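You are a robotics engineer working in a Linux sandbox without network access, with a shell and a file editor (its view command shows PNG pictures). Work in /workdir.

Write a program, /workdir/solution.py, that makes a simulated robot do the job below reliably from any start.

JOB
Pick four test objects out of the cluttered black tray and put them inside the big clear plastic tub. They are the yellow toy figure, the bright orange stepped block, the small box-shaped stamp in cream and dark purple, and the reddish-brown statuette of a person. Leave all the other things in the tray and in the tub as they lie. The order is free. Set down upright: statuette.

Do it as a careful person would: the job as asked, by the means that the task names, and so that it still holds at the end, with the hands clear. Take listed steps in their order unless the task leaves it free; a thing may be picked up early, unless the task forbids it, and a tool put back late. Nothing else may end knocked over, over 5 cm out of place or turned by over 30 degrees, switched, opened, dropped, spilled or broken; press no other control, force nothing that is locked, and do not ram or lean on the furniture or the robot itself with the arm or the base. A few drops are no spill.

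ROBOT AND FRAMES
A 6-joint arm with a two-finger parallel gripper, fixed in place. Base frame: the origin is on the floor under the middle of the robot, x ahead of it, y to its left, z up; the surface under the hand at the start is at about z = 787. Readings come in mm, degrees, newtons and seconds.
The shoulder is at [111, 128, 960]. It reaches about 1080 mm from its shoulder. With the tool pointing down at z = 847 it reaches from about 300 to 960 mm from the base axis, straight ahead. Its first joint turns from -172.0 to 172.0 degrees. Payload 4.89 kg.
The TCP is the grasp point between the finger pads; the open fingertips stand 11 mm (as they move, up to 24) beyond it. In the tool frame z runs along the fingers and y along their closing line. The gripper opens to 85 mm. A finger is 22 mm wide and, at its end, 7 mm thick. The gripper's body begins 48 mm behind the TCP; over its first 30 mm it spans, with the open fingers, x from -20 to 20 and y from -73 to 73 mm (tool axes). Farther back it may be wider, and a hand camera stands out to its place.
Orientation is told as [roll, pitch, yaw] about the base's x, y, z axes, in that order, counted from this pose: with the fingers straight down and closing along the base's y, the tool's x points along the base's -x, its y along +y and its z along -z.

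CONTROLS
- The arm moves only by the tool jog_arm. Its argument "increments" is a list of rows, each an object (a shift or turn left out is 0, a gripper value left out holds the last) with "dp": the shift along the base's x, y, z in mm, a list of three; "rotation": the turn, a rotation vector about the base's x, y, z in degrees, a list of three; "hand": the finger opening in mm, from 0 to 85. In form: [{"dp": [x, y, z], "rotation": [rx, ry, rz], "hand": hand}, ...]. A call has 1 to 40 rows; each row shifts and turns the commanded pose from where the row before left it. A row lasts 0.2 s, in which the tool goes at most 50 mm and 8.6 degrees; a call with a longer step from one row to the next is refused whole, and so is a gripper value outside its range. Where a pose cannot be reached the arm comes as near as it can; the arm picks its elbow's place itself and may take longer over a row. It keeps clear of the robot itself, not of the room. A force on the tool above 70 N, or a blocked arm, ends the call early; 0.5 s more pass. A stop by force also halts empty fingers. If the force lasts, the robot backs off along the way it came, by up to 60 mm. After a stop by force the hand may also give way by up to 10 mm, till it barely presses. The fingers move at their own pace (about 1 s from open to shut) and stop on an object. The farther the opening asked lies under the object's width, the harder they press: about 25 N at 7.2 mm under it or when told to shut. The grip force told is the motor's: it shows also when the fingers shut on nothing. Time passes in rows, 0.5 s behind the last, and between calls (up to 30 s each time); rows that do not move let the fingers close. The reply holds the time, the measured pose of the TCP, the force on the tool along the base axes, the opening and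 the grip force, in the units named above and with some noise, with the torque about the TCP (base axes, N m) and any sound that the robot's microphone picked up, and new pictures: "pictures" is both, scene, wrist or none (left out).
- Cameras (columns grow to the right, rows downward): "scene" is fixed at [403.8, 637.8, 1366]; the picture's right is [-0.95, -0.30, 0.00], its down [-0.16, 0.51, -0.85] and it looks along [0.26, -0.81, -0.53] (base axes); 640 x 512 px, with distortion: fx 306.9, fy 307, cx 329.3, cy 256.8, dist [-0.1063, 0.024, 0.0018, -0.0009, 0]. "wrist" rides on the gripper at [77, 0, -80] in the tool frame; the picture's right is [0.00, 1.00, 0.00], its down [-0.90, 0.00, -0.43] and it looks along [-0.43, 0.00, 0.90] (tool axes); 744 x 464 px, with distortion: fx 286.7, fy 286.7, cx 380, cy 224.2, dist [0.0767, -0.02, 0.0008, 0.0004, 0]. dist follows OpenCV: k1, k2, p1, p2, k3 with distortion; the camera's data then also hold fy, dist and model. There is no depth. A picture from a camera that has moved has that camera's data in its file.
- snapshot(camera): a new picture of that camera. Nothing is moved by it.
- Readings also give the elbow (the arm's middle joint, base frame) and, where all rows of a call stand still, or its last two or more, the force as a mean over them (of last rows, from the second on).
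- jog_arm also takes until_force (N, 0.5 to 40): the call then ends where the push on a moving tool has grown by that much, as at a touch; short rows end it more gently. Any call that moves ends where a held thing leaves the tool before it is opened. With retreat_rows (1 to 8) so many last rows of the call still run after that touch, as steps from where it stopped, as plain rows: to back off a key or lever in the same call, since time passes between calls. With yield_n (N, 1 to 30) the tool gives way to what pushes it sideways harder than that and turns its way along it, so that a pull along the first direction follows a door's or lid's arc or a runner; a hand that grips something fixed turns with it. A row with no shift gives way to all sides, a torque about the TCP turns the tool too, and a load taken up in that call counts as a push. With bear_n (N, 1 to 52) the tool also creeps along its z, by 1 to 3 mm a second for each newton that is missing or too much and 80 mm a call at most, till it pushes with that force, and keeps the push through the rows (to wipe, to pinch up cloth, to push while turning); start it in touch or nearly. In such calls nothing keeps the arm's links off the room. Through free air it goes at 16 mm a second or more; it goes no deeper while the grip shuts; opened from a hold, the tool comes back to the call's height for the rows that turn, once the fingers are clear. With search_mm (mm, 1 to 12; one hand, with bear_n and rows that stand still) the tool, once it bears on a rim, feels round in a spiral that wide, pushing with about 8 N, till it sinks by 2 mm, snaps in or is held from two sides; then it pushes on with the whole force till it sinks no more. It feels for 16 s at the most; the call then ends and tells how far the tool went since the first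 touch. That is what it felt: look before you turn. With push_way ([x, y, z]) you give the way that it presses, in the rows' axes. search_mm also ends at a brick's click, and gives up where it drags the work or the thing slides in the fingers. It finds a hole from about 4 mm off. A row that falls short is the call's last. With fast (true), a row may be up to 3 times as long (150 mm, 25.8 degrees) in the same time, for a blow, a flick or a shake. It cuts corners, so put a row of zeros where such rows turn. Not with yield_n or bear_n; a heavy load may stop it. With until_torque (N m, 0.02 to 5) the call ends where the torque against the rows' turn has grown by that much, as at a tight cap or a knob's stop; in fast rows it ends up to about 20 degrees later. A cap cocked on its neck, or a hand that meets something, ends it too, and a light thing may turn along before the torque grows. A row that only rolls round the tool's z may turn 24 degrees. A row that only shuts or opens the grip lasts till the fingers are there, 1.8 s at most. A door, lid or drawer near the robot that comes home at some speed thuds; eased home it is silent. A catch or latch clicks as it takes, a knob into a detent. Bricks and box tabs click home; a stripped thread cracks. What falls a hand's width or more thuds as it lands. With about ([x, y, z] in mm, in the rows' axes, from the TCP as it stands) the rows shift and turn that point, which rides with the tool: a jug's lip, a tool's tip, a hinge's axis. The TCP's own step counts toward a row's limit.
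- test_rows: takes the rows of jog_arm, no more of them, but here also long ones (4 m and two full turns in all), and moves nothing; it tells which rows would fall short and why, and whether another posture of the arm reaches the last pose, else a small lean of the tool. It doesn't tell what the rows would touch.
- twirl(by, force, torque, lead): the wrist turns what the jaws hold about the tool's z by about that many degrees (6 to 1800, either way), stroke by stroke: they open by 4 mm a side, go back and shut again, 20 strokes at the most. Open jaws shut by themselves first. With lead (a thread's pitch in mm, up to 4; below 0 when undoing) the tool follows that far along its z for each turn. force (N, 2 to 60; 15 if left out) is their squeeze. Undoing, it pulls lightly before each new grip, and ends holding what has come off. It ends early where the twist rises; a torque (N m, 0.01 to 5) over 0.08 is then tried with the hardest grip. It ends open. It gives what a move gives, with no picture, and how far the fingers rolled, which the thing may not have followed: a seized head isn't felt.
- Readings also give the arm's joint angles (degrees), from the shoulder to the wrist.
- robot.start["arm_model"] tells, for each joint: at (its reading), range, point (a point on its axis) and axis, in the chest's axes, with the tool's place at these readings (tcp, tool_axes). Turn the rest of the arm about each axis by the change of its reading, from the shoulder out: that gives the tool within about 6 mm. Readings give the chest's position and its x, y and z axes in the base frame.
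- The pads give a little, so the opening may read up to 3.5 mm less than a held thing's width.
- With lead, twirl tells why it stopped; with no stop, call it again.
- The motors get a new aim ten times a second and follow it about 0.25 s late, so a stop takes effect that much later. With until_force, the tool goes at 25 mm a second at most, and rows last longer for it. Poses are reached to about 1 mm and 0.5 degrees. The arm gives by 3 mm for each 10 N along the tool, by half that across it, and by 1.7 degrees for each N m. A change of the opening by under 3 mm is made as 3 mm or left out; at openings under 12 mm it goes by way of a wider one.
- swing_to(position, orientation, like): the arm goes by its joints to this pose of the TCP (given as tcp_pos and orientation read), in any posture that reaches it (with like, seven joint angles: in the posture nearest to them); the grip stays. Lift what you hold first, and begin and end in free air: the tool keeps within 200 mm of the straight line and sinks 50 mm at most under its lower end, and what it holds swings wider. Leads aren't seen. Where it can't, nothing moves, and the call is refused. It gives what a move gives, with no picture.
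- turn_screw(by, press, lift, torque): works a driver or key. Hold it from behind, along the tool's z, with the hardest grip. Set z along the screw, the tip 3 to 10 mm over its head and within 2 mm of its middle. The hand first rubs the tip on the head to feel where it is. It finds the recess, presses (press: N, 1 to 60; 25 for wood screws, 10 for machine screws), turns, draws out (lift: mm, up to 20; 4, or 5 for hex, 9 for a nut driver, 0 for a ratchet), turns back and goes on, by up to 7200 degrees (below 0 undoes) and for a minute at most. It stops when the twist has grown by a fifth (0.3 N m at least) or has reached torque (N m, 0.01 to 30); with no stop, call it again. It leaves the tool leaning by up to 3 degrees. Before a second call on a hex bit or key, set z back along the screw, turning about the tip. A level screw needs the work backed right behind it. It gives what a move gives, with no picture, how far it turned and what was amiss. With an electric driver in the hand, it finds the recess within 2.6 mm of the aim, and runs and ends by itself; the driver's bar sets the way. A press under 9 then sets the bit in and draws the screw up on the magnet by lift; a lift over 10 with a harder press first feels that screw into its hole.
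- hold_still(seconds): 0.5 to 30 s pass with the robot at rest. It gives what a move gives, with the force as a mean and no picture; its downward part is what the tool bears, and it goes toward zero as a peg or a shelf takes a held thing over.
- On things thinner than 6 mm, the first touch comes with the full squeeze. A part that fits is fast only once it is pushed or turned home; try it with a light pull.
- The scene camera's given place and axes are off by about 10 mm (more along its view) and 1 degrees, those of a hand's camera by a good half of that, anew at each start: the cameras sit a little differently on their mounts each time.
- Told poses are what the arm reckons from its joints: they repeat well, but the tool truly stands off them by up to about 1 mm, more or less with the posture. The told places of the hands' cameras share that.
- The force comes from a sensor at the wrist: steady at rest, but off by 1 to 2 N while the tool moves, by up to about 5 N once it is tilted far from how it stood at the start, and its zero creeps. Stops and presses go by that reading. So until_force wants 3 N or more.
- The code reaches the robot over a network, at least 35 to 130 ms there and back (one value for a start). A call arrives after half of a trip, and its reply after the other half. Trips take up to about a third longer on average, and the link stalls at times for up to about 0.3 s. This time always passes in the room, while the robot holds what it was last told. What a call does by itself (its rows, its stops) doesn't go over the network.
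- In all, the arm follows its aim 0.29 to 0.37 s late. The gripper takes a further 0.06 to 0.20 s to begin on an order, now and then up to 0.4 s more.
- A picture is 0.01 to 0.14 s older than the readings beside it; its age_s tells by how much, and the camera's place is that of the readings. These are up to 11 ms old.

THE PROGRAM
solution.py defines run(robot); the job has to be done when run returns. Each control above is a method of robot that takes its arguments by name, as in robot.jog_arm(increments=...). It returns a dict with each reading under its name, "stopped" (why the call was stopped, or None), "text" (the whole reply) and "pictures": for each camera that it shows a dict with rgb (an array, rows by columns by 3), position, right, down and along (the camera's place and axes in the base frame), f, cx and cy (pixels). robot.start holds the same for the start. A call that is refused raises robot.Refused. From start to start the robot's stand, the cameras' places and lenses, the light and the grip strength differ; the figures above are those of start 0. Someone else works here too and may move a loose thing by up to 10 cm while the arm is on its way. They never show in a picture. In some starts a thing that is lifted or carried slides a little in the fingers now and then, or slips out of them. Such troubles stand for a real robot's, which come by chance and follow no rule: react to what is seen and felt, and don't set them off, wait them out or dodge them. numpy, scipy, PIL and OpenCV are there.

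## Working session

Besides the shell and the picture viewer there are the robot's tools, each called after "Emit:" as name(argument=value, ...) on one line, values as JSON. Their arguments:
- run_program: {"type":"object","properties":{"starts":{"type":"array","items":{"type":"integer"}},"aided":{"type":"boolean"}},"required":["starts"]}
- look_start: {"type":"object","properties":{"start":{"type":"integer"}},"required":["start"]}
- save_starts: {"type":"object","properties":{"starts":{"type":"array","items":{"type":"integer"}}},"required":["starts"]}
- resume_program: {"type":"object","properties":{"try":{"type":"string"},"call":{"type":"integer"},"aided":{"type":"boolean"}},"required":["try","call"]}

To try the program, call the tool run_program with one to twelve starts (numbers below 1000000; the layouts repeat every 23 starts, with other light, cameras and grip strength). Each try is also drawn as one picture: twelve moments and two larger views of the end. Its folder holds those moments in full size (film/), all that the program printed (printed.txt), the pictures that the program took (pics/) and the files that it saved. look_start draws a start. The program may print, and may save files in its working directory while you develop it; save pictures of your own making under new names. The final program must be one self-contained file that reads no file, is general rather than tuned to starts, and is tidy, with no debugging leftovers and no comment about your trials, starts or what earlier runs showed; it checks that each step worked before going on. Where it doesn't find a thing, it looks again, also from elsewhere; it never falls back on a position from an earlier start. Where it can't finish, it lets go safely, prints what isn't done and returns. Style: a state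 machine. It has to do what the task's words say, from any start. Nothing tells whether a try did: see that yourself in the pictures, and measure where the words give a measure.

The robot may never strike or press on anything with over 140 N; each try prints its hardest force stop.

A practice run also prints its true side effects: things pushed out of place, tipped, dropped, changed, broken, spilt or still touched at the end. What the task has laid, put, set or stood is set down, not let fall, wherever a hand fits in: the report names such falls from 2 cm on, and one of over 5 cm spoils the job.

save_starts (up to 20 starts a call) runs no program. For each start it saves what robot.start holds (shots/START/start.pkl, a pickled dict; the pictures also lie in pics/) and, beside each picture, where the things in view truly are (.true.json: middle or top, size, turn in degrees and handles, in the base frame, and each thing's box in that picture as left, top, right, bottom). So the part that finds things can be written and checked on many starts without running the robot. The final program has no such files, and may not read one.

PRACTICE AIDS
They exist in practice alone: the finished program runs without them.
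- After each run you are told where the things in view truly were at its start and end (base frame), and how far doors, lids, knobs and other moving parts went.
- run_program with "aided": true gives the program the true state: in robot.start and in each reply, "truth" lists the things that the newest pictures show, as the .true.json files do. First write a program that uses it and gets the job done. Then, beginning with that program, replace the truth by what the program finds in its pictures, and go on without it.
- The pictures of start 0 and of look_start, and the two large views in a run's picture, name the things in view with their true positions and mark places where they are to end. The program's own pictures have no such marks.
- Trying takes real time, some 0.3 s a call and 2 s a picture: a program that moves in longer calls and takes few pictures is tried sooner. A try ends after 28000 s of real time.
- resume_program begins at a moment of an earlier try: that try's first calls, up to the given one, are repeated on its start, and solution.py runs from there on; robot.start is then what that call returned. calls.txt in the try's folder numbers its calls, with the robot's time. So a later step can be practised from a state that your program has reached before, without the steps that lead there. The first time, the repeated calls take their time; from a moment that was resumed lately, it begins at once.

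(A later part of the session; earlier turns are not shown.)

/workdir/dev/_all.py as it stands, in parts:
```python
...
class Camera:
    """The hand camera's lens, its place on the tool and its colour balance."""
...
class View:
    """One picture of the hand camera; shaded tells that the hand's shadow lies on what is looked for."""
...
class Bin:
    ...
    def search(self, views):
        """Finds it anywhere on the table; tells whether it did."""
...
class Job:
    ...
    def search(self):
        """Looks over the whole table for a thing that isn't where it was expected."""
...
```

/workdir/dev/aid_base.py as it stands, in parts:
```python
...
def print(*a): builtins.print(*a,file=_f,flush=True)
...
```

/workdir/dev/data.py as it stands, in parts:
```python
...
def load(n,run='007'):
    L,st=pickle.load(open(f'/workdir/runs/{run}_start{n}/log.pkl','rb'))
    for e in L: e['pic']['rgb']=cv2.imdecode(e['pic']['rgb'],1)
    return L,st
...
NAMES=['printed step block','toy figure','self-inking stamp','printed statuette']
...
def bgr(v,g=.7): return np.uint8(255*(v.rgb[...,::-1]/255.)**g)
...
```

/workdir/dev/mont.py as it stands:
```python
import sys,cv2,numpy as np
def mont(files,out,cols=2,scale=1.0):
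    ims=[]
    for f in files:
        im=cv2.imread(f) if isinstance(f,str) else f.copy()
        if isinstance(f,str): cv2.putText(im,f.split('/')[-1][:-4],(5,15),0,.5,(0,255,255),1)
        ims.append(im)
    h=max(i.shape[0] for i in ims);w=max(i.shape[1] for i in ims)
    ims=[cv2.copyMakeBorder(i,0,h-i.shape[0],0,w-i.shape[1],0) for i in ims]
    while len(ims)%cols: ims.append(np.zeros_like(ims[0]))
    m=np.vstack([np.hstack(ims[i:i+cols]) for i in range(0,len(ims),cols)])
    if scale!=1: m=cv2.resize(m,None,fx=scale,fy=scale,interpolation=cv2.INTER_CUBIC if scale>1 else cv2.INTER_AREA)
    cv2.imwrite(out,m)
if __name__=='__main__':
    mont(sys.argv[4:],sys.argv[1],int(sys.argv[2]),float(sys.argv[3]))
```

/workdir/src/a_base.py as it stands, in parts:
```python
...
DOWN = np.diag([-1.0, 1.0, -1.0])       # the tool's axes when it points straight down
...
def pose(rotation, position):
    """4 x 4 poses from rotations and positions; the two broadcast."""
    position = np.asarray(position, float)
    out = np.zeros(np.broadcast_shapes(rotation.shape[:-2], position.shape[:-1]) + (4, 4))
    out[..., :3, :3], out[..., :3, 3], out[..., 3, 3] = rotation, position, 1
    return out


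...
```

View /workdir/runs/009_start2/film.png

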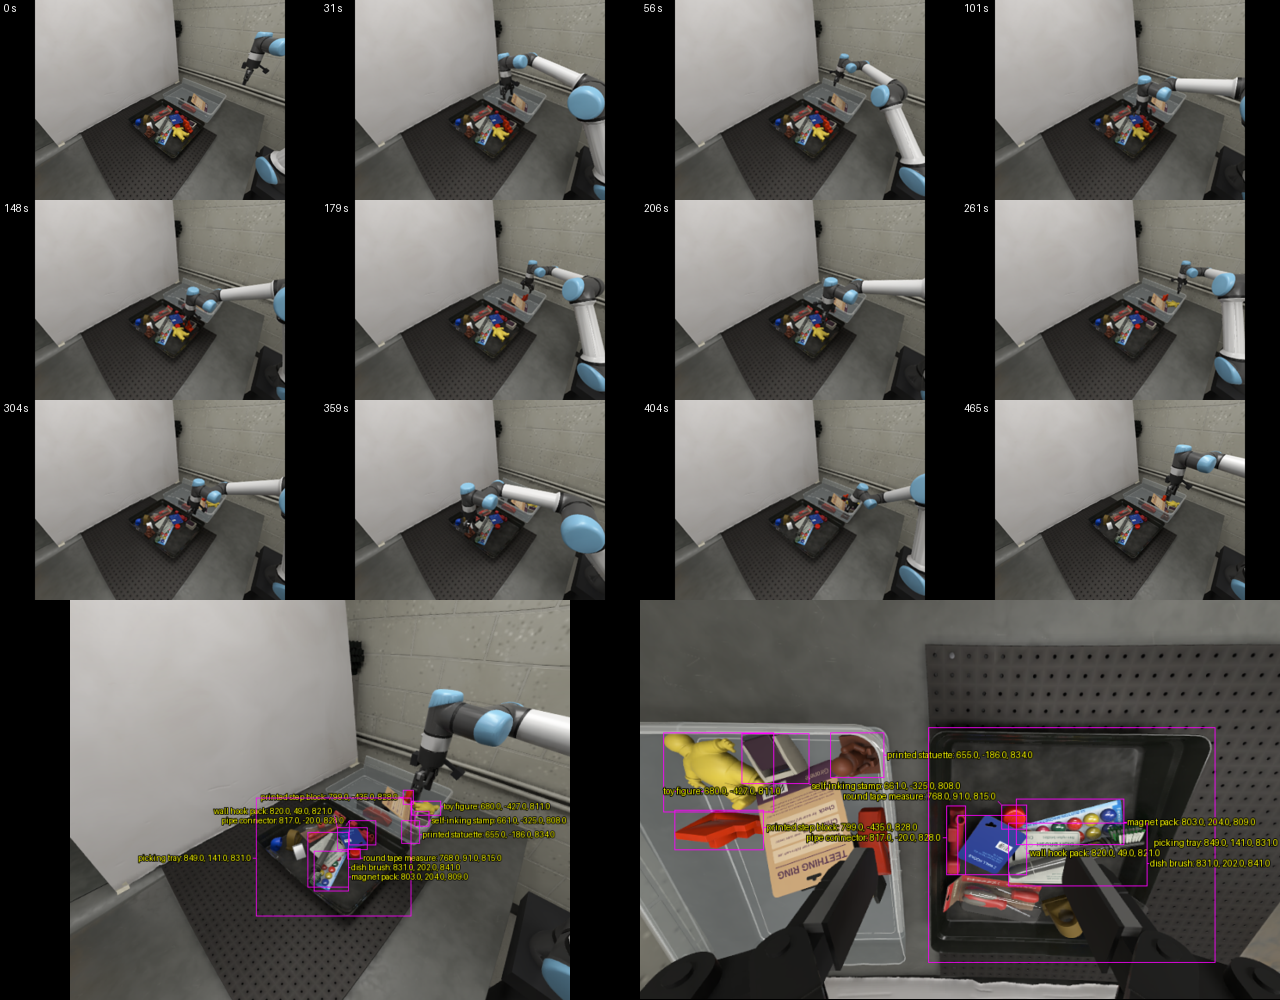

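Emit:
run_program(starts=[0,1,3,4,5,6], aided=true)

```text
start 0: the program ran to its end; ended at 537 s after 121 calls; force stops 0; side effects: none; picture: runs/010_start0/film.png
truly, at the start (base frame, mm): toy figure middle [768.0, 136.0, 824.0], turned -93.0 degrees; printed step block middle [747.0, 55.0, 840.0], turned -94.0 degrees; self-inking stamp middle [741.0, 4.0, 821.0], turned 89.0 degrees; printed statuette middle [933.0, 294.0, 846.0], turned -90.0 degrees; stamp grip middle [756.0, 4.0, 820.0], slid to -0.0 (shut 0.0, open 11.0)
truly, at the end (base frame, mm): toy figure middle [726.0, -425.0, 811.0], turned 131.0 degrees; printed step block middle [713.0, -299.0, 828.0], turned -134.0 degrees; self-inking stamp middle [852.0, -434.0, 808.0], turned 170.0 degrees; printed statuette middle [929.0, -421.0, 834.0], turned -90.0 degrees; round tape measure middle [818.0, 91.0, 815.0], turned -90.0 degrees; pipe connector middle [867.0, -20.0, 828.0], turned -90.0 degrees; wall hook pack middle [870.0, 49.0, 821.0], turned -119.0 degrees
truly, parts that move: stamp grip slides from 0 (shut) to 11 (open) mm: -0 at the start, -0 to -0 on the way, -0 at the end
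surv insp set_ veri insp set_ veri insp insp set_ veri insp set_ veri revi fini

start 1: the program ran to its end; ended at 495 s after 114 calls; force stops 0; side effects: none; picture: runs/010_start1/film.png
truly, at the start (base frame, mm): toy figure middle [718.0, 85.0, 824.0], turned -93.0 degrees; printed step block middle [697.0, 5.0, 840.0], turned -94.0 degrees; self-inking stamp middle [691.0, -46.0, 821.0], turned 89.0 degrees; printed statuette middle [883.0, 244.0, 846.0], turned -90.0 degrees; stamp grip middle [706.0, -47.0, 820.0], slid to -0.0 (shut 0.0, open 11.0); round tape measure middle [768.0, 41.0, 815.0], turned -90.0 degrees; dish brush middle [831.0, 152.0, 841.0], turned -71.0 degrees; magnet pack middle [803.0, 154.0, 809.0], turned -70.0 degrees
truly, at the end (base frame, mm): toy figure middle [679.0, -481.0, 811.0], turned 129.0 degrees; printed step block middle [664.0, -233.0, 828.0], turned 95.0 degrees; self-inking stamp middle [653.0, -377.0, 809.0], turned 84.0 degrees; printed statuette middle [794.0, -476.0, 834.0], turned -95.0 degrees; round tape measure middle [768.0, 41.0, 815.0], turned -90.0 degrees; wall hook pack middle [820.0, -1.0, 821.0], turned -119.0 degrees; pipe connector middle [817.0, -70.0, 828.0], turned -90.0 degrees; dish brush middle [831.0, 152.0, 841.0], turned -71.0 degrees; magnet pack middle [803.0, 154.0, 809.0], turned -70.0 degrees; picking tray middle [850.0, 91.0, 831.0], turned -90.0 degrees
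truly, parts that move: stamp grip slides from 0 (shut) to 11 (open) mm: -0 at the start, -0 to -0 on the way, -0 at the end
surv insp set_ veri insp set_ veri insp set_ veri insp set_ veri revi fini

start 3: the program ran to its end; ended at 467 s after 111 calls; force stops 0; side effects: none; picture: runs/010_start3/film.png
truly, at the start (base frame, mm): toy figure middle [768.0, 136.0, 824.0], turned -93.0 degrees; printed step block middle [747.0, 55.0, 840.0], turned -94.0 degrees; self-inking stamp middle [741.0, 4.0, 821.0], turned 89.0 degrees; printed statuette middle [933.0, 294.0, 846.0], turned -90.0 degrees
truly, at the end (base frame, mm): toy figure middle [742.0, -431.0, 812.0], turned 138.0 degrees; printed step block middle [718.0, -184.0, 828.0], turned 110.0 degrees; self-inking stamp middle [711.0, -322.0, 808.0], turned -68.0 degrees; printed statuette middle [844.0, -441.0, 834.0], turned -130.0 degrees; round tape measure middle [818.0, 91.0, 815.0], turned -90.0 degrees; pipe connector middle [867.0, -20.0, 828.0], turned -90.0 degrees; wall hook pack middle [870.0, 49.0, 821.0], turned -119.0 degrees
truly, parts that move: stamp grip slides from 0 (shut) to 11 (open) mm: -0 at the start, -0 to -0 on the way, -0 at the end
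surv insp set_ veri insp set_ veri insp set_ veri insp set_ veri revi fini

start 4: the program ran to its end; ended at 1114 s after 274 calls; force stops 0; side effects: yellow figure was dropped, not set down; picture: runs/010_start4/film.png
truly, at the start (base frame, mm): toy figure middle [718.0, 86.0, 824.0], turned -93.0 degrees; printed step block middle [697.0, 5.0, 840.0], turned -94.0 degrees; self-inking stamp middle [691.0, -46.0, 821.0], turned 89.0 degrees; printed statuette middle [883.0, 244.0, 846.0], turned -90.0 degrees
truly, at the end (base frame, mm): toy figure middle [467.0, -456.0, 808.0], turned -123.0 degrees; printed step block middle [699.0, -246.0, 828.0], turned 99.0 degrees; self-inking stamp middle [656.0, -412.0, 808.0], turned 90.0 degrees; printed statuette middle [680.0, -488.0, 834.0], turned -87.0 degrees; round tape measure middle [768.0, 41.0, 815.0], turned -90.0 degrees; wall hook pack middle [820.0, -1.0, 821.0], turned -119.0 degrees; pipe connector middle [817.0, -70.0, 828.0], turned -90.0 degrees; dish brush middle [831.0, 152.0, 841.0], turned -71.0 degrees; magnet pack middle [803.0, 154.0, 809.0], turned -70.0 degrees; picking tray middle [849.0, 91.0, 831.0], turned -90.0 degrees
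truly, parts that move: stamp grip slides from 0 (shut) to 11 (open) mm: -0 at the start, -0 to -0 on the way, -0 at the end
Not done: the yellow toy figure was not set down in the tub.
surv insp set_ veri insp reco insp reco insp insp reco insp put_ set_ insp reco insp insp insp insp insp insp insp put_ set_ insp give insp set_ veri insp set_ veri revi fini

start 5: the program ran to its end; ended at 485 s after 116 calls; force stops 0; side effects: none; picture: runs/010_start5/film.png
truly, at the start (base frame, mm): toy figure middle [718.0, 135.0, 824.0], turned -93.0 degrees; printed step block middle [697.0, 55.0, 840.0], turned -94.0 degrees; self-inking stamp middle [691.0, 4.0, 821.0], turned 89.0 degrees; printed statuette middle [883.0, 294.0, 846.0], turned -90.0 degrees; teether pack middle [782.0, -285.0, 835.0], turned -68.0 degrees
truly, at the end (base frame, mm): toy figure middle [846.0, -443.0, 811.0], turned -137.0 degrees; printed step block middle [707.0, -425.0, 828.0], turned -54.0 degrees; self-inking stamp middle [683.0, -366.0, 813.0], turned -115.0 degrees; printed statuette middle [654.0, -187.0, 834.0], turned -179.0 degrees; round tape measure middle [768.0, 91.0, 815.0], turned -90.0 degrees; pipe connector middle [817.0, -20.0, 828.0], turned -90.0 degrees; wall hook pack middle [820.0, 49.0, 821.0], turned -119.0 degrees; picking tray middle [850.0, 141.0, 831.0], turned -90.0 degrees; dish brush middle [831.0, 202.0, 841.0], turned -71.0 degrees; magnet pack middle [803.0, 204.0, 809.0], turned -70.0 degrees
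truly, parts that move: stamp grip slides from 0 (shut) to 11 (open) mm: -0 at the start, -0 to -0 on the way, -0 at the end
surv insp set_ veri insp set_ veri insp set_ veri insp set_ veri revi fini

start 6: the program ran to its end; ended at 478 s after 110 calls; force stops 0; side effects: none; picture: runs/010_start6/film.png
truly, at the start (base frame, mm): toy figure middle [768.0, 135.0, 824.0], turned -93.0 degrees; printed step block middle [747.0, 55.0, 840.0], turned -94.0 degrees; self-inking stamp middle [741.0, 4.0, 821.0], turned 89.0 degrees; printed statuette middle [933.0, 294.0, 846.0], turned -90.0 degrees; stamp grip middle [756.0, 3.0, 820.0], slid to -0.0 (shut 0.0, open 11.0)
truly, at the end (base frame, mm): toy figure middle [732.0, -428.0, 812.0], turned 127.0 degrees; printed step block middle [720.0, -191.0, 828.0], turned 117.0 degrees; self-inking stamp middle [711.0, -333.0, 808.0], turned -76.0 degrees; printed statuette middle [854.0, -425.0, 834.0], turned -88.0 degrees; round tape measure middle [818.0, 91.0, 815.0], turned -90.0 degrees; pipe connector middle [867.0, -20.0, 828.0], turned -90.0 degrees; wall hook pack middle [870.0, 49.0, 821.0], turned -119.0 degrees
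truly, parts that move: stamp grip slides from 0 (shut) to 11 (open) mm: -0 at the start, -0 to -0 on the way, -0 at the end
surv insp set_ veri insp set_ veri insp set_ veri insp set_ veri revi fini
```

```bash
cd /workdir && grep -v '   fit ' runs/010_start4/log.txt | sed -n '22,190p' | cut -c1-200
```

```text
carry     ped block call 23 t 157.4 cpu 83 mem 408 [704.   5. 974.   1.  15.  -4.] gap 32.8
aim       ped block call 25 t 169.9 cpu 84 mem 408 [ 668. -235. 1027.    5.  -21. -171.] gap 32.8
     grasp 25 [ 668. -235. 1027.    5.  -21. -171.] hold [  11.8   -0.1   28.6    0.1 -159.     2.7] w 33 o 53 berth 15 [ 669. -235.  856.    5.  -20. -171.] room [11.] [3.]
     held [ 680.2 -233.3  998.4    0.5   -0.7 -171.4] true ([679.0, -232.0, 983.0], 99.0, 6)
set_down  ped block call 25 t 169.9 cpu 84 mem 408 [ 668. -235. 1027.    5.  -21. -171.] gap 32.8
     stop 27 stopped in row 28: the force on the tool changed by as much as was ask [668.8, -234.5, 876.1] [0.8, -0.3, 0.7] gap 32.8
     stop 31 stopped in row 3: the force on the tool changed by as much as was aske [672.0, -236.3, 875.9] [0.6, -1.2, 1.5] gap 32.8
     stop 35 stopped in row 3: the force on the tool changed by as much as was aske [674.0, -240.2, 875.7] [0.9, -0.7, 1.0] gap 32.8
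     stop 39 stopped in row 3: the force on the tool changed by as much as was aske [677.5, -242.5, 875.2] [0.7, -1.3, 1.4] gap 32.8
     stop 43 stopped in row 3: the force on the tool changed by as much as was aske [679.1, -245.7, 874.9] [0.6, -1.5, 1.4] gap 32.8
release   ped block call 46 t 202.3 cpu 85 mem 408 [ 681. -249.  883.    5.  -20. -171.] gap 32.8
verify    ped block call 48 t 205.3 cpu 85 mem 408 [ 665. -253.  925.    5.  -20. -171.] gap 43.2
     located True ped block [ 692.8 -246.5  827.5   -0.    -0.  -171.1] true ([692.0, -246.0, 828.0], 99.0, 0)
choose    ped block call 53 t 220.2 cpu 87 mem 408 [ 696. -318.  992.   -0.    0.   80.] gap 85.2
inspect   oy figure call 53 t 220.2 cpu 87 mem 408 [ 696. -318.  992.   -0.    0.   80.] gap 85.2
     located True oy figure [ 717.5   85.1  824.  -179.9    4.7   -0. ] true ([718.0, 86.0, 824.0], -93.0, 0)
     located True ple stamp [693.3 -47.6 821.    0.   -0.    0.1] true ([691.0, -46.0, 821.0], 89.0, 92)
plan      oy figure call 57 t 237.3 cpu 95 mem 408 [ 706.   61.  975.   -0.   -0. -160.] gap 85.2
     grasp 14 [696.  86. 823.   0.  -0.  -3.] hold [-22.    0.    1.3   0.    0.  180. ] w 71 o 85 berth 6 [ 688. -464.  810.    0.    0. -136.] room [3.] [11.]
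approach  oy figure call 57 t 237.3 cpu 105 mem 408 [ 706.   61.  975.   -0.   -0. -160.] gap 85.2
     displacement 0.0 purity 0.93 ([718.0, 86.0, 824.0], -93.0, 0)
     displacement 0.0 purity 0.92 ([718.0, 86.0, 824.0], -93.0, 0)
grip      oy figure call 60 t 265.6 cpu 106 mem 408 [696.  86. 823.  -0.   0.  -3.] gap 85.2
lift      oy figure call 61 t 267.5 cpu 106 mem 408 [696.  86. 824.  -0.   0.  -3.] gap 73.3
     stop 63 stopped in row 7: the held thing left the tool; the commanded pose is  [695.2, 85.4, 927.8] [0.9, 0.0, -0.6] gap 38.8
aim       oy figure call 63 t 270.8 cpu 106 mem 408 [695.  85. 928.  -0.   0.  -3.] gap 38.8
     grasp 14 [696.  86. 823.   0.  -0.  -3.] hold [ -22.     0.6    0.2    0.6   -0.2 -179.7] w 71 o 85 berth 6 [ 688. -463.  811.    0.   -0. -137.] room [3.] [11.]
     held [717.2  84.8 928.1 179.9  -4.7   0.3] true ([662.0, 100.0, 847.0], -89.0, 31)
recover   oy figure call 64 t 272.2 cpu 106 mem 408 [695.  85. 928.  -0.   0.  -3.] gap 0.0
inspect   oy figure call 65 t 273.3 cpu 106 mem 408 [695.  86. 968.  -0.   0.  -3.] gap 0.0
     located True oy figure [660.9  98.4 848.2   1.2  28.    1.4] true ([662.0, 100.0, 847.0], -89.0, 31)
     located True ple stamp [693.2 -47.5 821.    0.   -0.   -0.2] true ([691.0, -46.0, 821.0], 89.0, 92)
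plan      oy figure call 69 t 287.3 cpu 113 mem 408 [754.  23. 968.   0.  -0. 100.] gap 85.2
     grasp 6 [636.  98. 855.   0.  43.   2.] hold [ -25.1   -0.    -5.8   -0.  -165.    -0. ] w 72 o 85 berth -21 [ 865. -473.  805.    4.  -14. -164.] room [11.] [-2.]
approach  oy figure call 69 t 287.3 cpu 125 mem 408 [754.  23. 968.   0.  -0. 100.] gap 85.2
     displacement 0.0 purity 0.94 ([662.0, 100.0, 847.0], -89.0, 31)
     displacement 0.0 purity 0.94 ([662.0, 100.0, 847.0], -89.0, 31)
grip      oy figure call 72 t 318.4 cpu 125 mem 408 [636.  97. 855.   1.  43.   1.] gap 85.2
lift      oy figure call 73 t 320.3 cpu 125 mem 408 [636.  97. 856.   1.  43.   1.] gap 74.5
aim       oy figure call 75 t 325.0 cpu 125 mem 408 [635.  97. 954.   1.  43.   1.] gap 75.7
     grasp 6 [635.  97. 954.   1.  43.   1.] hold [-35.3   0.3  10.7   3.3 143.1  -1.7] w 72 o 85 berth -16 [ 953. -480.  822.  -10.  -36.  -15.] room [11.] [6.]
     held [630.9  99.3 917.9   3.2  80.    3.7] true ([626.0, 97.0, 914.0], -85.0, 90)
carry     oy figure call 75 t 325.0 cpu 133 mem 408 [635.  97. 954.   1.  43.   1.] gap 75.7
     stop 77 stopped in row 14: the held thing left the tool; the commanded pose is [502.9, -152.0, 932.6] [1.3, 0.9, -1.2] gap 32.0
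aim       oy figure call 77 t 337.5 cpu 133 mem 408 [ 503. -152.  933.   -2.   25.   -2.] gap 32.0
     grasp 6 [635.  97. 954.   1.  43.   1.] hold [-35.3   0.3  10.7   3.3 143.1  -1.7] w 72 o 85 berth -16 [ 953. -480.  822.  -10.  -36.  -15.] room [11.] [6.]
     held [ 510.4 -152.2  896.5    0.6   61.7   -0.7] true ([382.0, -173.0, 808.0], -79.0, 0)
recover   oy figure call 78 t 338.9 cpu 133 mem 408 [ 503. -152.  933.   -2.   25.   -2.] gap 0.0
inspect   oy figure call 79 t 340.0 cpu 133 mem 408 [ 503. -152.  972.   -2.   25.   -2.] gap 0.0
     located True oy figure [ 382.5 -173.7  808.  -179.2  -17.3    0. ] true ([382.0, -173.0, 808.0], -79.0, 0)
inspect   oy figure call 83 t 360.8 cpu 137 mem 408 [ 489. -227.  968.   -0.   -0.   50.] gap 85.2
     located True oy figure [ 382.1 -173.7  808.  -179.2  -17.5    0. ] true ([382.0, -173.0, 808.0], -79.0, 0)
plan      oy figure call 87 t 382.4 cpu 143 mem 408 [ 395. -251.  966.    0.   -0.   70.] gap 85.2
     grasp -4 [ 439. -163.  814.    0.    0.   11.] hold [ 58.   -0.   -6.5   0.    0.  180. ] w 30 o 50 berth -14 [ 772. -481.  817.    0.   -0. -182.] room [7.] [9.]
approach  oy figure call 87 t 382.4 cpu 153 mem 408 [ 395. -251.  966.    0.   -0.   70.] gap 85.2
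     displacement 0.0 purity 0.92 ([382.0, -173.0, 808.0], -79.0, 0)
     displacement 0.0 purity 0.91 ([382.0, -173.0, 808.0], -79.0, 0)
grip      oy figure call 90 t 406.3 cpu 154 mem 408 [ 439. -162.  815.   -0.    0.   11.] gap 50.3
lift      oy figure call 91 t 408.1 cpu 154 mem 408 [ 439. -162.  815.   -0.    0.   11.] gap 31.6
aim       oy figure call 93 t 411.1 cpu 154 mem 408 [ 439. -162.  862.   -1.    0.   11.] gap 31.6
     grasp -4 [ 439. -162.  862.   -1.    0.   11.] hold [ 58.6  -0.8  -3.9  -1.8  -0.  179.8] w 30 o 50 berth -14 [ 773. -481.  815.   -0.   -1. -181.] room [6.] [7.]
     held [ 381.5 -174.   857.7  178.7   17.2    1.1] true ([382.0, -173.0, 855.0], -79.0, 0)
carry     oy figure call 93 t 411.1 cpu 154 mem 408 [ 439. -162.  862.   -1.    0.   11.] gap 31.6
     stop 94 stopped in row 16: the held thing left the tool; the commanded pose is [495.7, -457.2, 963.8] [1.1, 0.3, -0.8] gap 0.0
aim       oy figure call 94 t 415.2 cpu 154 mem 408 [ 496. -457.  964.   -0.   -0.  -91.] gap 0.0
     grasp -4 [ 439. -162.  862.   -1.    0.   11.] hold [ 58.6  -0.8  -3.9  -1.8  -0.  179.8] w 30 o 50 berth -14 [ 773. -481.  815.   -0.   -1. -181.] room [6.] [7.]
     held [ 496.  -398.9  958.4  125.3 -127.8    2.4] true ([480.0, -333.0, 808.0], 90.0, 0)
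recover   oy figure call 95 t 416.5 cpu 154 mem 408 [ 496. -457.  964.   -1.   -0.  -91.] gap 0.0
inspect   oy figure call 96 t 417.7 cpu 154 mem 408 [ 496. -457. 1004.   -1.   -0.  -91.] gap 0.0
     located True oy figure [ 481.7 -334.4  808.     1.   180.    -0. ] true ([480.0, -333.0, 808.0], 90.0, 0)
plan      oy figure call 100 t 438.1 cpu 157 mem 408 [ 500. -410.  973.   -0.   -0. -140.] gap 85.2
     grasp 12 [ 504. -335.  807.    0.   -0.   -1.] hold [-22.    0.    1.3   0.    0.    0. ] w 71 o 85 berth 4 [ 707. -462.  810.    0.    0.   38.] room [7.] [7.]
approach  oy figure call 100 t 438.1 cpu 164 mem 408 [ 500. -410.  973.   -0.   -0. -140.] gap 85.2
     displacement 0.0 purity 0.94 ([480.0, -333.0, 808.0], 90.0, 0)
     displacement 0.0 purity 0.93 ([480.0, -333.0, 808.0], 90.0, 0)
grip      oy figure call 103 t 457.6 cpu 164 mem 408 [ 504. -335.  806.   -0.    0.   -1.] gap 85.2
lift      oy figure call 104 t 459.4 cpu 164 mem 408 [ 504. -334.  806.    0.    0.   -1.] gap 73.3
aim       oy figure call 106 t 463.2 cpu 164 mem 408 [ 504. -335.  969.    0.    0.   -1.] gap 73.3
     grasp 12 [ 504. -335.  969.    0.    0.   -1.] hold [-27.6  -0.9   5.5   0.5 -45.1   1.7] w 71 o 85 berth -inf [ 509. -336.  803.   -2.  -45.   -2.] room [31.] [-7.]
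     held [ 488.1 -334.6  992.5    1.4 -134.7   -1.4] true ([480.0, -334.0, 971.0], 89.0, 0)
put_back  oy figure call 106 t 463.2 cpu 164 mem 408 [ 504. -335.  969.    0.    0.   -1.] gap 73.3
set_down  oy figure call 106 t 463.2 cpu 165 mem 408 [ 504. -335.  969.    0.    0.   -1.] gap 73.3
     stop 109 stopped in row 6: the force on the tool changed by as much as was aske [509.4, -336.1, 807.3] [1.2, -1.6, 2.8] gap 72.8
release   oy figure call 111 t 473.3 cpu 165 mem 408 [ 509. -336.  808.   -2.  -45.   -2.] gap 72.8
inspect   oy figure call 113 t 476.4 cpu 165 mem 408 [ 477. -335.  839.   -2.  -45.   -2.] gap 82.8
     located True oy figure [ 488.2 -332.9  808.    -7.5 -179.8    0. ] true ([487.0, -332.0, 808.0], 85.0, 0)
plan      oy figure call 118 t 501.2 cpu 168 mem 408 [ 472. -408.  965.   -0.    0.   50.] gap 85.2
     grasp 12 [ 510. -335.  807.    0.    0.   -5.] hold [-22.    0.    1.3   0.    0.    0. ] w 71 o 85 berth 4 [ 707. -462.  810.    0.    0.   38.] room [7.] [7.]
approach  oy figure call 118 t 501.2 cpu 174 mem 408 [ 472. -408.  965.   -0.    0.   50.] gap 85.2
     displacement 0.0 purity 0.94 ([487.0, -332.0, 808.0], 85.0, 0)
     displacement 0.0 purity 0.93 ([487.0, -332.0, 808.0], 85.0, 0)
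grip      oy figure call 121 t 517.6 cpu 174 mem 408 [ 508. -335.  807.   -0.   -0.   -5.] gap 85.2
lift      oy figure call 122 t 519.4 cpu 174 mem 408 [ 508. -335.  807.   -0.   -0.   -5.] gap 72.8
     stop 124 stopped in row 7: the held thing left the tool; the commanded pose is  [508.4, -334.6, 967.2] [0.6, 0.1, -0.4] gap 0.0
aim       oy figure call 124 t 523.0 cpu 174 mem 408 [ 508. -335.  967.    0.    0.   -5.] gap 0.0
     grasp 12 [ 510. -335.  807.    0.    0.   -5.] hold [-20.4  -0.3   1.1   0.2  -0.1   0.3] w 71 o 85 berth 4 [ 706. -463.  810.   -0.   -0.   38.] room [7.] [5.]
     held [ 488.1 -332.6  968.2    7.5  179.8    0.2] true ([546.0, -364.0, 838.0], 93.0, 69)
recover   oy figure call 125 t 524.3 cpu 174 mem 408 [ 508. -335.  967.   -0.   -0.   -5.] gap 0.0
inspect   oy figure call 126 t 525.5 cpu 174 mem 408 [ 509. -334. 1007.   -0.   -0.   -5.] gap 0.0
     located True oy figure [ 548.7 -364.4  839.9  -73.4  -52.3  132.5] true ([546.0, -364.0, 838.0], 93.0, 69)
inspect   oy figure call 130 t 542.5 cpu 177 mem 408 [ 516. -410.  968.    0.   -0.   70.] gap 85.2
     located True oy figure [ 548.  -364.2  839.7  -76.2  -52.5  130.8] true ([546.0, -364.0, 838.0], 93.0, 69)
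plan      oy figure call 134 t 561.7 cpu 181 mem 408 [ 598. -430.  991.   -0.   -0.  100.] gap 85.2
     grasp 6 [ 561. -377.  854.   34.  -49.  -17.] hold [-22.5  -0.   -1.8 178.5   0.   23.5] w 72 o 85 berth -11 [ 871. -480.  809.   -3.  -15. -190.] room [9.] [3.]
approach  oy figure call 134 t 561.7 cpu 192 mem 408 [ 598. -430.  991.   -0.   -0.  100.] gap 85.2
     displacement 0.0 purity 0.89 ([546.0, -364.0, 838.0], 93.0, 69)
     displacement 66.3 purity 0.86 ([546.0, -364.0, 838.0], 93.0, 69)
inspect   oy figure call 139 t 592.8 cpu 192 mem 408 [ 522. -404.  882.   34.  -48.  -17.] gap 85.2
     located True oy figure [ 548.  -364.4  840.   -75.   -52.8  131.5] true ([546.0, -364.0, 838.0], 93.0, 69)
plan      oy figure call 145 t 619.0 cpu 196 mem 408 [ 535. -443.  992.   -0.    0.   50.] gap 85.2
     grasp 6 [ 561. -377.  854.   35.  -48.  -17.] hold [-22.5  -0.   -1.8 178.5   0.   23.5] w 72 o 85 berth 2 [ 693. -463.  809.  -10.   11.   41.] room [7.] [11.]
approach  oy figure call 145 t 619.0 cpu 206 mem 408 [ 535. -443.  992.   -0.    0.   50.] gap 85.2
     displacement 0.0 purity 0.89 ([546.0, -364.0, 838.0], 93.0, 69)
     displacement 87.2 purity 0.85 ([546.0, -364.0, 838.0], 93.0, 69)
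inspect   oy figure call 149 t 646.5 cpu 206 mem 408 [ 523. -404.  883.   34.  -48.  -17.] gap 85.2
     located True oy figure [ 548.3 -364.4  839.7  -75.2  -53.4  131.4] true ([546.0, -364.0, 838.0], 93.0, 69)
plan      oy figure call 155 t 673.2 cpu 210 mem 408 [ 572. -444.  992.   -0.   -0.   70.] gap 85.2
     grasp 4 [ 560. -378.  854.   35.  -48.  -16.] hold [-23.   -0.    0.2 178.5   0.   23.5] w 72 o 85 berth -15 [ 868. -480.  811.   -2.  -15. -188.] room [11.] [1.]
approach  oy figure call 155 t 673.2 cpu 219 mem 408 [ 572. -444.  992.   -0.   -0.   70.] gap 85.2
     displacement 0.0 purity 0.90 ([546.0, -364.0, 838.0], 93.0, 69)
     displacement 80.3 purity 0.86 ([546.0, -364.0, 838.0], 93.0, 69)
inspect   oy figure call 159 t 699.7 cpu 219 mem 408 [ 522. -405.  883.   35.  -48.  -17.] gap 85.2
     located True oy figure [ 547.8 -364.3  840.1  -76.5  -52.6  130.7] true ([546.0, -364.0, 838.0], 93.0, 69)
plan      oy figure call 165 t 722.4 cpu 224 mem 408 [ 599. -429.  992.   -0.    0.  100.] gap 85.2
     grasp 6 [ 561. -377.  854.   34.  -49.  -17.] hold [-22.5  -0.   -1.8 178.5   0.   23.5] w 72 o 85 berth 0 [ 700. -464.  809.   -9.   12.   39.] room [9.] [17.]
approach  oy figure call 165 t 722.4 cpu 233 mem 408 [ 599. -429.  992.   -0.    0.  100.] gap 85.2
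     displacement 0.0 purity 0.88 ([546.0, -364.0, 838.0], 93.0, 69)
     displacement 80.4 purity 0.85 ([546.0, -364.0, 838.0], 93.0, 69)
inspect   oy figure call 170 t 752.9 cpu 233 mem 408 [ 522. -404.  882.   34.  -49.  -17.] gap 85.2
     located True oy figure [ 547.9 -364.4  840.1  -75.8  -52.8  131. ] true ([546.0, -364.0, 838.0], 93.0, 69)
plan      oy figure call 176 t 779.4 cpu 237 mem 408 [ 534. -443.  990.   -0.    0.   50.] gap 85.2
     grasp 6 [ 561. -377.  854.   35.  -48.  -17.] hold [-22.5  -0.   -1.8 178.5   0.   23.5] w 72 o 85 berth -11 [ 871. -480.  809.   -3.  -15. -190.] room [9.] [3.]
approach  oy figure call 176 t 779.4 cpu 246 mem 408 [ 534. -443.  990.   -0.    0.   50.] gap 85.2
     displacement 0.0 purity 0.88 ([546.0, -364.0, 838.0], 93.0, 69)
     displacement 67.5 purity 0.85 ([546.0, -364.0, 838.0], 93.0, 69)
inspect   oy figure call 180 t 805.0 cpu 246 mem 408 [ 523. -405.  881.   35.  -49.  -17.] gap 85.2
     located True oy figure [ 548.4 -364.5  839.6  -75.1  -54.   131.7] true ([546.0, -364.0, 838.0], 93.0, 69)
plan      oy figure call 186 t 831.7 cpu 249 mem 408 [ 573. -444.  992.    0.   -0.   70.] gap 85.2
     grasp 4 [ 560. -378.  854.   36.  -48.  -16.] hold [-23.   -0.    0.2 178.5   0.   23.5] w 72 o 85 berth -15 [ 868. -480.  811.   -2.  -15. -188.] room [11.] [1.]
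approach  oy figure call 186 t 831.7 cpu 256 mem 408 [ 573. -444.  992.    0.   -0.   70.] gap 85.2
     displacement 0.0 purity 0.91 ([546.0, -364.0, 838.0], 93.0, 69)
     displacement 0.0 purity 0.86 ([546.0, -364.0, 838.0], 93.0, 69)
grip      oy figure call 189 t 854.3 cpu 257 mem 408 [ 560. -378.  855.   36.  -48.  -16.] gap 85.2
lift      oy figure call 190 t 856.1 cpu 257 mem 408 [ 560. -378.  855.   36.  -48.  -16.] gap 74.0
aim       oy figure call 192 t 859.8 cpu 257 mem 408 [ 560. -377.  991.   36.  -48.  -16.] gap 74.0
     grasp 4 [ 560. -377.  991.   36.  -48.  -16.] hold [-23.   -0.   -3.6 177.1   1.1 -20.4] w 72 o 85 berth -6 [ 691. -478.  807.  -13.   -4.  -80.] room [7.] [3.]
     held [ 538.8 -371.8  984.3  -42.6  -59.9  152.9] true ([537.0, -371.0, 983.0], 92.0, 54)
carry     oy figure call 192 t 859.8 cpu 263 mem 408 [ 560. -377.  991.   36.  -48.  -16.] gap 74.0
aim       oy figure call 193 t 872.9 cpu 263 mem 408 [ 690. -478.  975.  -13.   -4.  -81.] gap 74.0
     grasp 4 [ 690. -478.  975.  -13.   -4.  -81.] hold [-28.   -1.8 -12.7 169.6   1.4 -53.1] w 72 o 85 berth -105 [ 688. -472.  798.  -34.   -8.  -80.] room [11.] [-10.]
     held [ 685.2 -457.   997.1   18.9  -15.2   97.6] true ([686.0, -453.0, 977.0], 9.0, 4)
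carry     oy figure call 193 t 872.9 cpu 263 mem 408 [ 690. -478.  975.  -13.   -4.  -81.] gap 74.0
aim       oy figure call 194 t 875.7 cpu 263 mem 408 [ 688. -471.  942.  -34.   -8.  -80.] gap 74.0
     grasp 4 [ 688. -471.  942.  -34.   -8.  -80.] hold [-26.3  -3.5  18.6 152.3   0.1 -93.2] w 72 o 85 berth -inf [ 546. -384.  865.  -40. -107.  -69.] room [-9.] [-7.]
     held [ 679.  -440.6  938.4   24.6  -21.    98.2] true ([684.0, -447.0, 935.0], 10.0, 25)
put_back  oy figure call 194 t 875.7 cpu 264 mem 408 [ 688. -471.  942.  -34.   -8.  -80.] gap 74.0
set_down  oy figure call 194 t 875.7 cpu 264 mem 408 [ 688. -471.  942.  -34.   -8.  -80.] gap 74.0
     stop 203 stopped in row 10: the arm was blocked (forearm on something outside); [574.5, -385.6, 1018.0] [2.3, -4.6, 3.6] gap 74.0
     stop 207 stopped in row 34: the arm was blocked (forearm on something outside); [574.9, -389.4, 961.3] [2.4, -4.1, 2.9] gap 72.1
     stop 211 stopped in row 5: the arm was blocked (forearm on something outside);  [575.8, -392.9, 979.4] [1.5, -4.3, 2.9] gap 72.1
release   oy figure call 214 t 912.0 cpu 264 mem 408 [ 577. -397.  987.  -11.  -92.  -51.] gap 72.1
inspect   oy figure call 216 t 915.2 cpu 264 mem 408 [ 532. -391.  985.  -11.  -92.  -51.] gap 83.1
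     THUD
     located True oy figure [ 467.2 -456.6  808.  -172.3   52.1   -0. ] true ([467.0, -456.0, 808.0], -123.0, 0)
give_up   oy figure call 222 t 937.4 cpu 266 mem 408 [ 608. -438. 1115.    0.   -0.  100.] gap 82.8
choose    oy figure call 222 t 937.4 cpu 266 mem 408 [ 608. -438. 1115.    0.   -0.  100.] gap 82.8
inspect   ple stamp call 222 t 937.4 cpu 266 mem 408 [ 608. -438. 1115.    0.   -0.  100.] gap 82.8
     located True ple stamp [692.9 -47.  821.    0.   -0.   -0.4] true ([691.0, -46.0, 821.0], 89.0, 92)
plan      ple stamp call 226 t 954.1 cpu 269 mem 408 [ 698.  -73.  972.    0.    0. -160.] gap 82.8
```

```bash
cd /workdir && cat dev/data.py | head -70; ls runs/010_start4/pics | head -20; for s in 0 1 3 5 6; do echo == $s; grep -E 'held|stop|displacement [1-9]' runs/010_start$s/log.txt | cut -c1-150; done
```

```text
import sys,pickle;sys.path.insert(0,'/workdir/src')
import numpy as np,cv2
np.set_printoptions(precision=2,suppress=True,linewidth=170)
from mont import mont
STARTS=[0,1,3,4,7,9,13,15,17,19,21]
def load(n,run='007'):
    L,st=pickle.load(open(f'/workdir/runs/{run}_start{n}/log.pkl','rb'))
    for e in L: e['pic']['rgb']=cv2.imdecode(e['pic']['rgb'],1)
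    return L,st
import glob,types
def module(*extra):
    src=''.join(open(f).read() for f in sorted(glob.glob('/workdir/src/[a-z]_*.py')))
    open('/workdir/dev/_all.py','w').write(src)
    import importlib,_all;return importlib.reload(_all)
S=module();globals().update({k:v for k,v in vars(S).items() if not k.startswith('__')})
SHIFT={n:np.array([50,0,0] if n in(0,3,6,9,23) else [0,-50,0] if n in (1,4,7,10,12,24) else [0,0,0.]) for n in range(30)}
def views(n,cal=True):
    import os
    L,st=load(n);cam=Camera(L[0]['pic'],L[0]['at']);V=[]
    for e in L:
        v=View(cam,e['pic'],e['gap']);v.tag=e['tag'];v.at=e['at'];V.append(v)
    f=f'/workdir/dev/cal{n}.npy'
    if cal:
        if not os.path.exists(f): cam.calibrate(V[:19]);np.save(f,cam.error)
        cam.error=np.load(f)
    if hasattr(cam,'whiten'): cam.whiten(V[:7])
    return V,L[-1]['T'],st
def vec(T): return np.r_[turn_vector(axes(T)),spot(T)]
NAMES=['printed step block','toy figure','self-inking stamp','printed statuette']
def things():
    import os
    f='/workdir/dev/things.pkl'
    if not os.path.exists(f) or os.path.getmtime(f)<os.path.getmtime('/workdir/src/c_shapes.py'): pickle.dump(make_things(),open(f,'wb'))
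    return pickle.load(open(f,'rb'))
def true_pose(T,k):
    t=T[NAMES[k]];R=yawed(t['yaw']+(90 if k!=2 else -90))
    if k==2:R=R@turn([0,2,0])
    return pose(R,np.array(t['centre'])+[(2,0,2),(0,0,0),(2,-1,2),(2,0,2)][k])
def render(v,th,P):
    "label image by painter's algorithm"
    X=placed(P,th.skin);u,w=v.pixels(X);d=norm(X-spot(v.eye));o=np.argsort(-d)
    from scipy.spatial import cKDTree
    lab=th.labels[cKDTree(th.points).query(th.skin)[1]]
    im=np.zeros(v.rgb.shape[:2],np.uint8)
    for i in o: cv2.circle(im,(int(u[i]*8),int(w[i]*8)),int(8*287*.95/d[i]),int(lab[i])+1,-1,8,3)
    return im
def crop(v,im,c,r=70,s=2):
    u,w=[int(a[0]) for a in v.pixels(np.array(c,float)[None])];im=cv2.copyMakeBorder(im,r,r,r,r,0)
    u=np.clip(u,0,743);w=np.clip(w,0,463)
    return cv2.resize(im[w:w+2*r,u:u+2*r],None,fx=s,fy=s,interpolation=cv2.INTER_CUBIC if s>1 else cv2.INTER_AREA)
def bgr(v,g=.7): return np.uint8(255*(v.rgb[...,::-1]/255.)**g)
def drawn(v,th,P,im=None):
    im=bgr(v) if im is None else im.copy()
    m=render(v,th,P);cv2.drawContours(im,cv2.findContours(np.uint8(m>0),cv2.RETR_LIST,cv2.CHAIN_APPROX_NONE)[0],-1,(0,255,0),1);return im
def evim(v,th):
    e=evidence(v,th,1).reshape(-1,466,744)[:,1:-1];o=np.zeros((464,744,3))
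    o[...,2]=e[0];o[...,1]=e[1] if len(e)==2 else e[2];o[...,0]=e[1]
    return np.uint8((o+1)*127)
def hm(H,flat,lo=787,hi=920,s=4):
    im=cv2.applyColorMap(np.uint8(np.clip((H-lo)/(hi-lo),0,1)*235+20),cv2.COLORMAP_TURBO);im[H<1]=0
    im=cv2.resize(im,None,fx=s,fy=s,interpolation=0)
    for i,x in enumerate(flat[:,0,0]):
        if round(x)%50==0:
            cv2.putText(im,str(int(x)),(0,i*s+4),0,.4,(255,255,255),1)
            for j,y in enumerate(flat[0,:,1]):
                if round(y)%50==0: cv2.circle(im,(j*s,i*s),1,(255,255,255),-1);cv2.putText(im,str(int(y)),(j*s-10,10),0,.4,(255,255,255),1)
    return im
def region(x0,x1,y0,y1): return MAP[int((x0-200)/2):int((x1-200)/2),int((y0+800)/2):int((y1+800)/2)]
000_scene.json
000_scene.png
000_wrist.json
000_wrist.png
001_wrist.json
001_wrist.png
003_wrist.json
003_wrist.png
004_wrist.json
004_wrist.png
006_wrist.json
006_wrist.png
007_wrist.json
007_wrist.png
009_wrist.json
009_wrist.png
010_wrist.json
010_wrist.png
012_wrist.json
012_wrist.png
== 0
     held [747.2  56.1 950.9   1.6   1.2  -5.5] true ([747.0, 57.0, 950.0], -94.0, 0)
     held [ 713.4 -299.   990.1   -0.1    0.   -45.6] true ([713.0, -298.0, 989.0], -135.0, 2)
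     stop 27 stopped in row 7: the force on the tool changed by as much as was aske [718.7, -304.4, 853.6] [0.2, -0.4, 0.7] gap 32.8
     held [767.6 137.3 948.5 179.9  -5.8  -0.6] true ([769.0, 136.0, 949.0], -94.0, 0)
     held [ 729.1 -426.   965.7   60.8 -168.5   -1.1] true ([726.0, -426.0, 967.0], 130.0, 0)
     stop 49 stopped in row 8: the force on the tool changed by as much as was aske [743.4, -411.7, 810.9] [-0.4, -0.4, 0.4] gap 73.3
     stop 64 stopped in row 12: the force on the tool changed by as much as was ask [752.8, 3.8, 854.8] [0.5, -1.0, 2.6] gap 70.7
     displacement 30.8 purity -0.05 ([744.0, 33.0, 821.0], 77.0, 92)
     held [744.7  34.8 925.8   0.1   0.  -13.9] true ([744.0, 35.0, 925.0], 77.0, 92)
     held [ 852.3 -431.2  874.2    0.8   -1.7   84.6] true ([853.0, -431.0, 875.0], 174.0, 92)
     stop 80 stopped in row 8: the force on the tool changed by as much as was aske [853.3, -426.6, 816.4] [0.8, -0.3, 1.5] gap 60.1
     held [931.8 296.8 950.2   0.2  -2.8   1.3] true ([932.0, 297.0, 950.0], -90.0, 0)
     held [ 928.3 -420.1  940.1    0.2    0.1    0.9] true ([930.0, -421.0, 940.0], -90.0, 3)
     stop 104 stopped in row 8: the force on the tool changed by as much as was aske [950.6, -422.0, 861.9] [-1.1, 0.0, -1.5] gap 29.1
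== 1
     held [692.8   6.2 930.7   1.5  -8.7  -6.4] true ([700.0, 5.0, 920.0], -94.0, 3)
     held [ 669.6 -233.2  993.7    0.2    0.2 -177.3] true ([664.0, -232.0, 983.0], 95.0, 6)
     stop 28 stopped in row 2: the force on the tool changed by as much as was aske [657.3, -235.3, 878.1] [-0.5, -0.5, -0.6] gap 32.8
     held [ 706.7   86.5  944.3 -179.2    5.3    3.1] true ([709.0, 86.0, 944.0], -93.0, 3)
     held [ 679.9 -475.3  965.9  -49.9  172.9   -0.6] true ([680.0, -475.0, 966.0], 122.0, 1)
     stop 51 stopped in row 7: the force on the tool changed by as much as was aske [690.4, -470.1, 821.5] [1.1, -0.1, 0.0] gap 68.4
     held [690.1 -46.8 940.4  -0.2   2.1  -0.2] true ([691.0, -46.0, 940.0], 89.0, 92)
     held [ 652.1 -377.5  967.4   -0.1    0.    -5.3] true ([654.0, -377.0, 968.0], 84.0, 90)
     stop 73 stopped in row 7: the force on the tool changed by as much as was aske [659.3, -378.7, 838.5] [-0.3, -0.8, 1.1] gap 60.0
     held [ 884.3  244.6  953.8  -19.4   -0.4 -178.6] true ([879.0, 245.0, 955.0], -90.0, 1)
     held [ 796.  -476.5  917.2   -0.    -0.2  172.4] true ([790.0, -475.0, 916.0], -98.0, 15)
     stop 96 stopped in row 6: the force on the tool changed by as much as was aske [801.9, -477.7, 873.6] [0.3, 0.3, 0.2] gap 28.1
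== 3
     held [746.8  53.8 953.6   0.6   2.6  -4.8] true ([747.0, 54.0, 952.0], -94.0, 0)
     held [ 717.4 -184.6  997.1   -0.9    0.6 -161.5] true ([718.0, -184.0, 995.0], 109.0, 2)
     stop 28 stopped in row 6: the force on the tool changed by as much as was aske [711.3, -186.4, 854.5] [0.6, 0.1, 1.1] gap 33.3
     held [ 767.5  135.   927.1 -179.9    4.6   -0. ] true ([769.0, 135.0, 927.0], -93.0, 0)
     held [ 743.9 -429.5  952.8   65.4 -167.5   -0.2] true ([743.0, -431.0, 952.0], 133.0, 0)
     stop 50 stopped in row 7: the force on the tool changed by as much as was aske [759.8, -415.2, 814.4] [0.1, 0.0, 1.0] gap 73.3
     held [742.3   3.1 937.2   0.   -0.   -0.4] true ([742.0, 3.0, 937.0], 89.0, 92)
     held [ 709.4 -322.8  972.6   -0.    -0.6 -157. ] true ([710.0, -323.0, 972.0], -67.0, 92)
     stop 72 stopped in row 8: the force on the tool changed by as much as was aske [703.5, -325.3, 835.3] [-0.1, 0.7, 1.5] gap 60.2
     held [933.2 294.2 950.5  -0.   -0.1  -0.3] true ([933.0, 294.0, 950.0], -90.0, 0)
     held [ 844.8 -440.2  917.9   -0.2    0.2  -36.5] true ([845.0, -440.0, 918.0], -126.0, 0)
     stop 95 stopped in row 9: the force on the tool changed by as much as was aske [858.3, -453.1, 861.3] [-0.3, -0.6, 0.8] gap 30.1
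== 5
     held [697.1  55.4 947.6   0.9  -1.6  -4.6] true ([697.0, 55.0, 944.0], -94.0, 0)
     held [ 708.4 -425.4  977.7    1.3   -0.2   33.1] true ([708.0, -425.0, 975.0], -57.0, 2)
     stop 27 stopped in row 6: the force on the tool changed by as much as was aske [713.7, -421.4, 851.6] [-0.6, -0.3, 0.7] gap 32.7
     held [ 718.4  135.9  926.8 -179.9    4.5    0. ] true ([719.0, 136.0, 927.0], -93.0, 0)
     held [ 847.7 -440.4  914.2  163.6  -73.5    1.4] true ([848.0, -442.0, 914.0], -138.0, 0)
     stop 50 stopped in row 8: the force on the tool changed by as much as was aske [831.9, -426.6, 810.1] [-0.1, 0.3, 0.2] gap 72.9
     held [ 692.9    3.9  939.2 -179.6    1.4    2.7] true ([692.0, 4.0, 937.0], 89.0, 92)
     held [ 672.  -359.   966.   -34.3 -165.6   -1.3] true ([675.0, -360.0, 963.0], -113.0, 90)
     stop 73 stopped in row 4: the force on the tool changed by as much as was aske [664.9, -355.5, 841.9] [1.1, 0.1, -1.4] gap 60.0
     stop 77 stopped in row 6: the force on the tool changed by as much as was aske [668.3, -355.6, 839.1] [0.0, -0.2, 0.7] gap 60.0
     held [884.5 294.8 951.    0.1   0.1  -0.3] true ([884.0, 294.0, 952.0], -90.0, 2)
     held [ 653.7 -187.1  994.9   -0.2   -0.2  -89.7] true ([653.0, -186.0, 995.0], -180.0, 2)
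     stop 100 stopped in row 7: the force on the tool changed by as much as was aske [661.1, -193.3, 858.2] [-0.5, 0.0, 1.3] gap 30.0
== 6
     held [748.9  56.3 946.2   1.9   0.8  -4.3] true ([747.0, 57.0, 945.0], -94.0, 0)
     held [ 720.2 -190.9  992.5    0.7   -1.1 -147.9] true ([721.0, -191.0, 991.0], 121.0, 3)
     stop 27 stopped in row 6: the force on the tool changed by as much as was aske [718.5, -195.0, 853.1] [-0.2, 0.5, 0.3] gap 32.7
     held [ 768.5  136.   953.1 -179.9    4.7   -0. ] true ([770.0, 136.0, 952.0], -94.0, 0)
     held [ 733.1 -428.1  966.3   58.  -170.    -0.1] true ([732.0, -429.0, 966.0], 127.0, 0)
     stop 49 stopped in row 8: the force on the tool changed by as much as was aske [753.6, -413.0, 812.1] [0.2, -0.2, 1.2] gap 74.5
     held [743.5   3.8 939.3   0.    0.    0.4] true ([742.0, 4.0, 939.0], 89.0, 92)
     held [ 711.4 -331.7  972.7    0.8   -0.4 -166.3] true ([712.0, -332.0, 972.0], -77.0, 92)
     stop 71 stopped in row 8: the force on the tool changed by as much as was aske [703.5, -335.3, 836.0] [0.4, -0.2, 1.6] gap 60.4
     held [932.  296.5 952.4  -0.3  -3.9  -0.1] true ([933.0, 296.0, 950.0], -90.0, 0)
     held [ 852.1 -425.8  925.5   -0.6    0.1    0.2] true ([853.0, -426.0, 923.0], -89.0, 4)
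     stop 94 stopped in row 7: the force on the tool changed by as much as was aske [874.6, -425.5, 862.2] [1.4, -0.9, 1.3] gap 30.0
```

```bash
cd /workdir && cat > dev/rp.py <<'EOF'
"replay helper: views of a finished try by call number"
from data import *
import glob,re
class Try:
    def __init__(s,name):
        s.dir=f'/workdir/runs/{name}';s.R=pickle.load(open(s.dir+'/replies.pkl','rb'))
        s.w=pickle.load(open(sorted(glob.glob(s.dir+'/w*.pkl'))[0],'rb'))
        s.cam=Camera(s.pic(0),s.tool(0));s.cam.error=s.w['error'];s.cam.balance=s.w['balance']
        s.log=open(s.dir+'/log.txt').read().split('\n')
    def tool(s,k):
        r=s.R[k][1];return pose(Rotation.from_euler('xyz',r['orientation'],degrees=True).as_matrix()@DOWN,r['tcp_pos'])
    def has(s,k): return 'wrist' in s.R[k][1]['pictures']
    def pic(s,k):
        p=dict(s.R[k][1]['pictures']['wrist']);p['rgb']=cv2.imread(f'{s.dir}/pics/{k:03d}_wrist.png')[...,::-1].copy();return p
    def view(s,k,shaded=False):
        v=View(s.cam,s.pic(k),s.R[k][1]['finger_gap'],shaded);v.at=s.tool(k);return v
    def truth(s,k,i):
        for t in s.R[k][1].get('truth',[]):
            if t['name']==NAMES[i]: return t
    def world(s,k):
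        f=max((int(re.search(r'w(\d+).pkl',f).group(1)),f) for f in glob.glob(s.dir+'/w*.pkl') if int(re.search(r'w(\d+).pkl',f).group(1))<=k)[1]
        return pickle.load(open(f,'rb'))
EOF
cd dev && cat > t.py <<'EOF'
from rp import *
T=Try('010_start4');print(T.truth(25,0))
ks=[20,23,25,103,106,75,189,193,194]
ims=[cv2.resize(bgr(T.view(k)),None,fx=.6,fy=.6,interpolation=cv2.INTER_AREA) for k in ks]
for im,k in zip(ims,ks): cv2.putText(im,str(k),(5,20),0,.7,(255,255,255),2)
cv2.imwrite('t.png',np.vstack([np.hstack(ims[i:i+3]) for i in (0,3,6)]))
EOF
python t.py
```

```text
{'name': 'printed step block', 'centre': [679.0, -232.0, 983.0], 'size': [33.0, 98.0, 75.0], 'yaw': 99.0, 'tilt': 6, 'foot_top_z': [940.0, 1026.0]}[ WARN:0@0.757] global loadsave.cpp:275 findDecoder imread_('/workdir/runs/010_start4/pics/103_wrist.png'): can't open/read file: check file path/integrity
Traceback (most recent call last):
  File "/workdir/dev/t.py", line 4, in <module>
    ims=[cv2.resize(bgr(T.view(k)),None,fx=.6,fy=.6,interpolation=cv2.INTER_AREA) for k in ks]
                        ~~~~~~^^^
  File "/workdir/dev/rp.py", line 16, in view
    v=View(s.cam,s.pic(k),s.R[k][1]['finger_gap'],shaded);v.at=s.tool(k);return v
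                 ~~~~~^^^
  File "/workdir/dev/rp.py", line 14, in pic
    p=dict(s.R[k][1]['pictures']['wrist']);p['rgb']=cv2.imread(f'{s.dir}/pics/{k:03d}_wrist.png')[...,::-1].copy();return p
                                                    ~~~~~~~~~~~~~~~~~~~~~~~~~~~~~~~~~~~~~~~~~~~~~^^^^^^^^^^
TypeError: 'NoneType' object is not subscriptable
```

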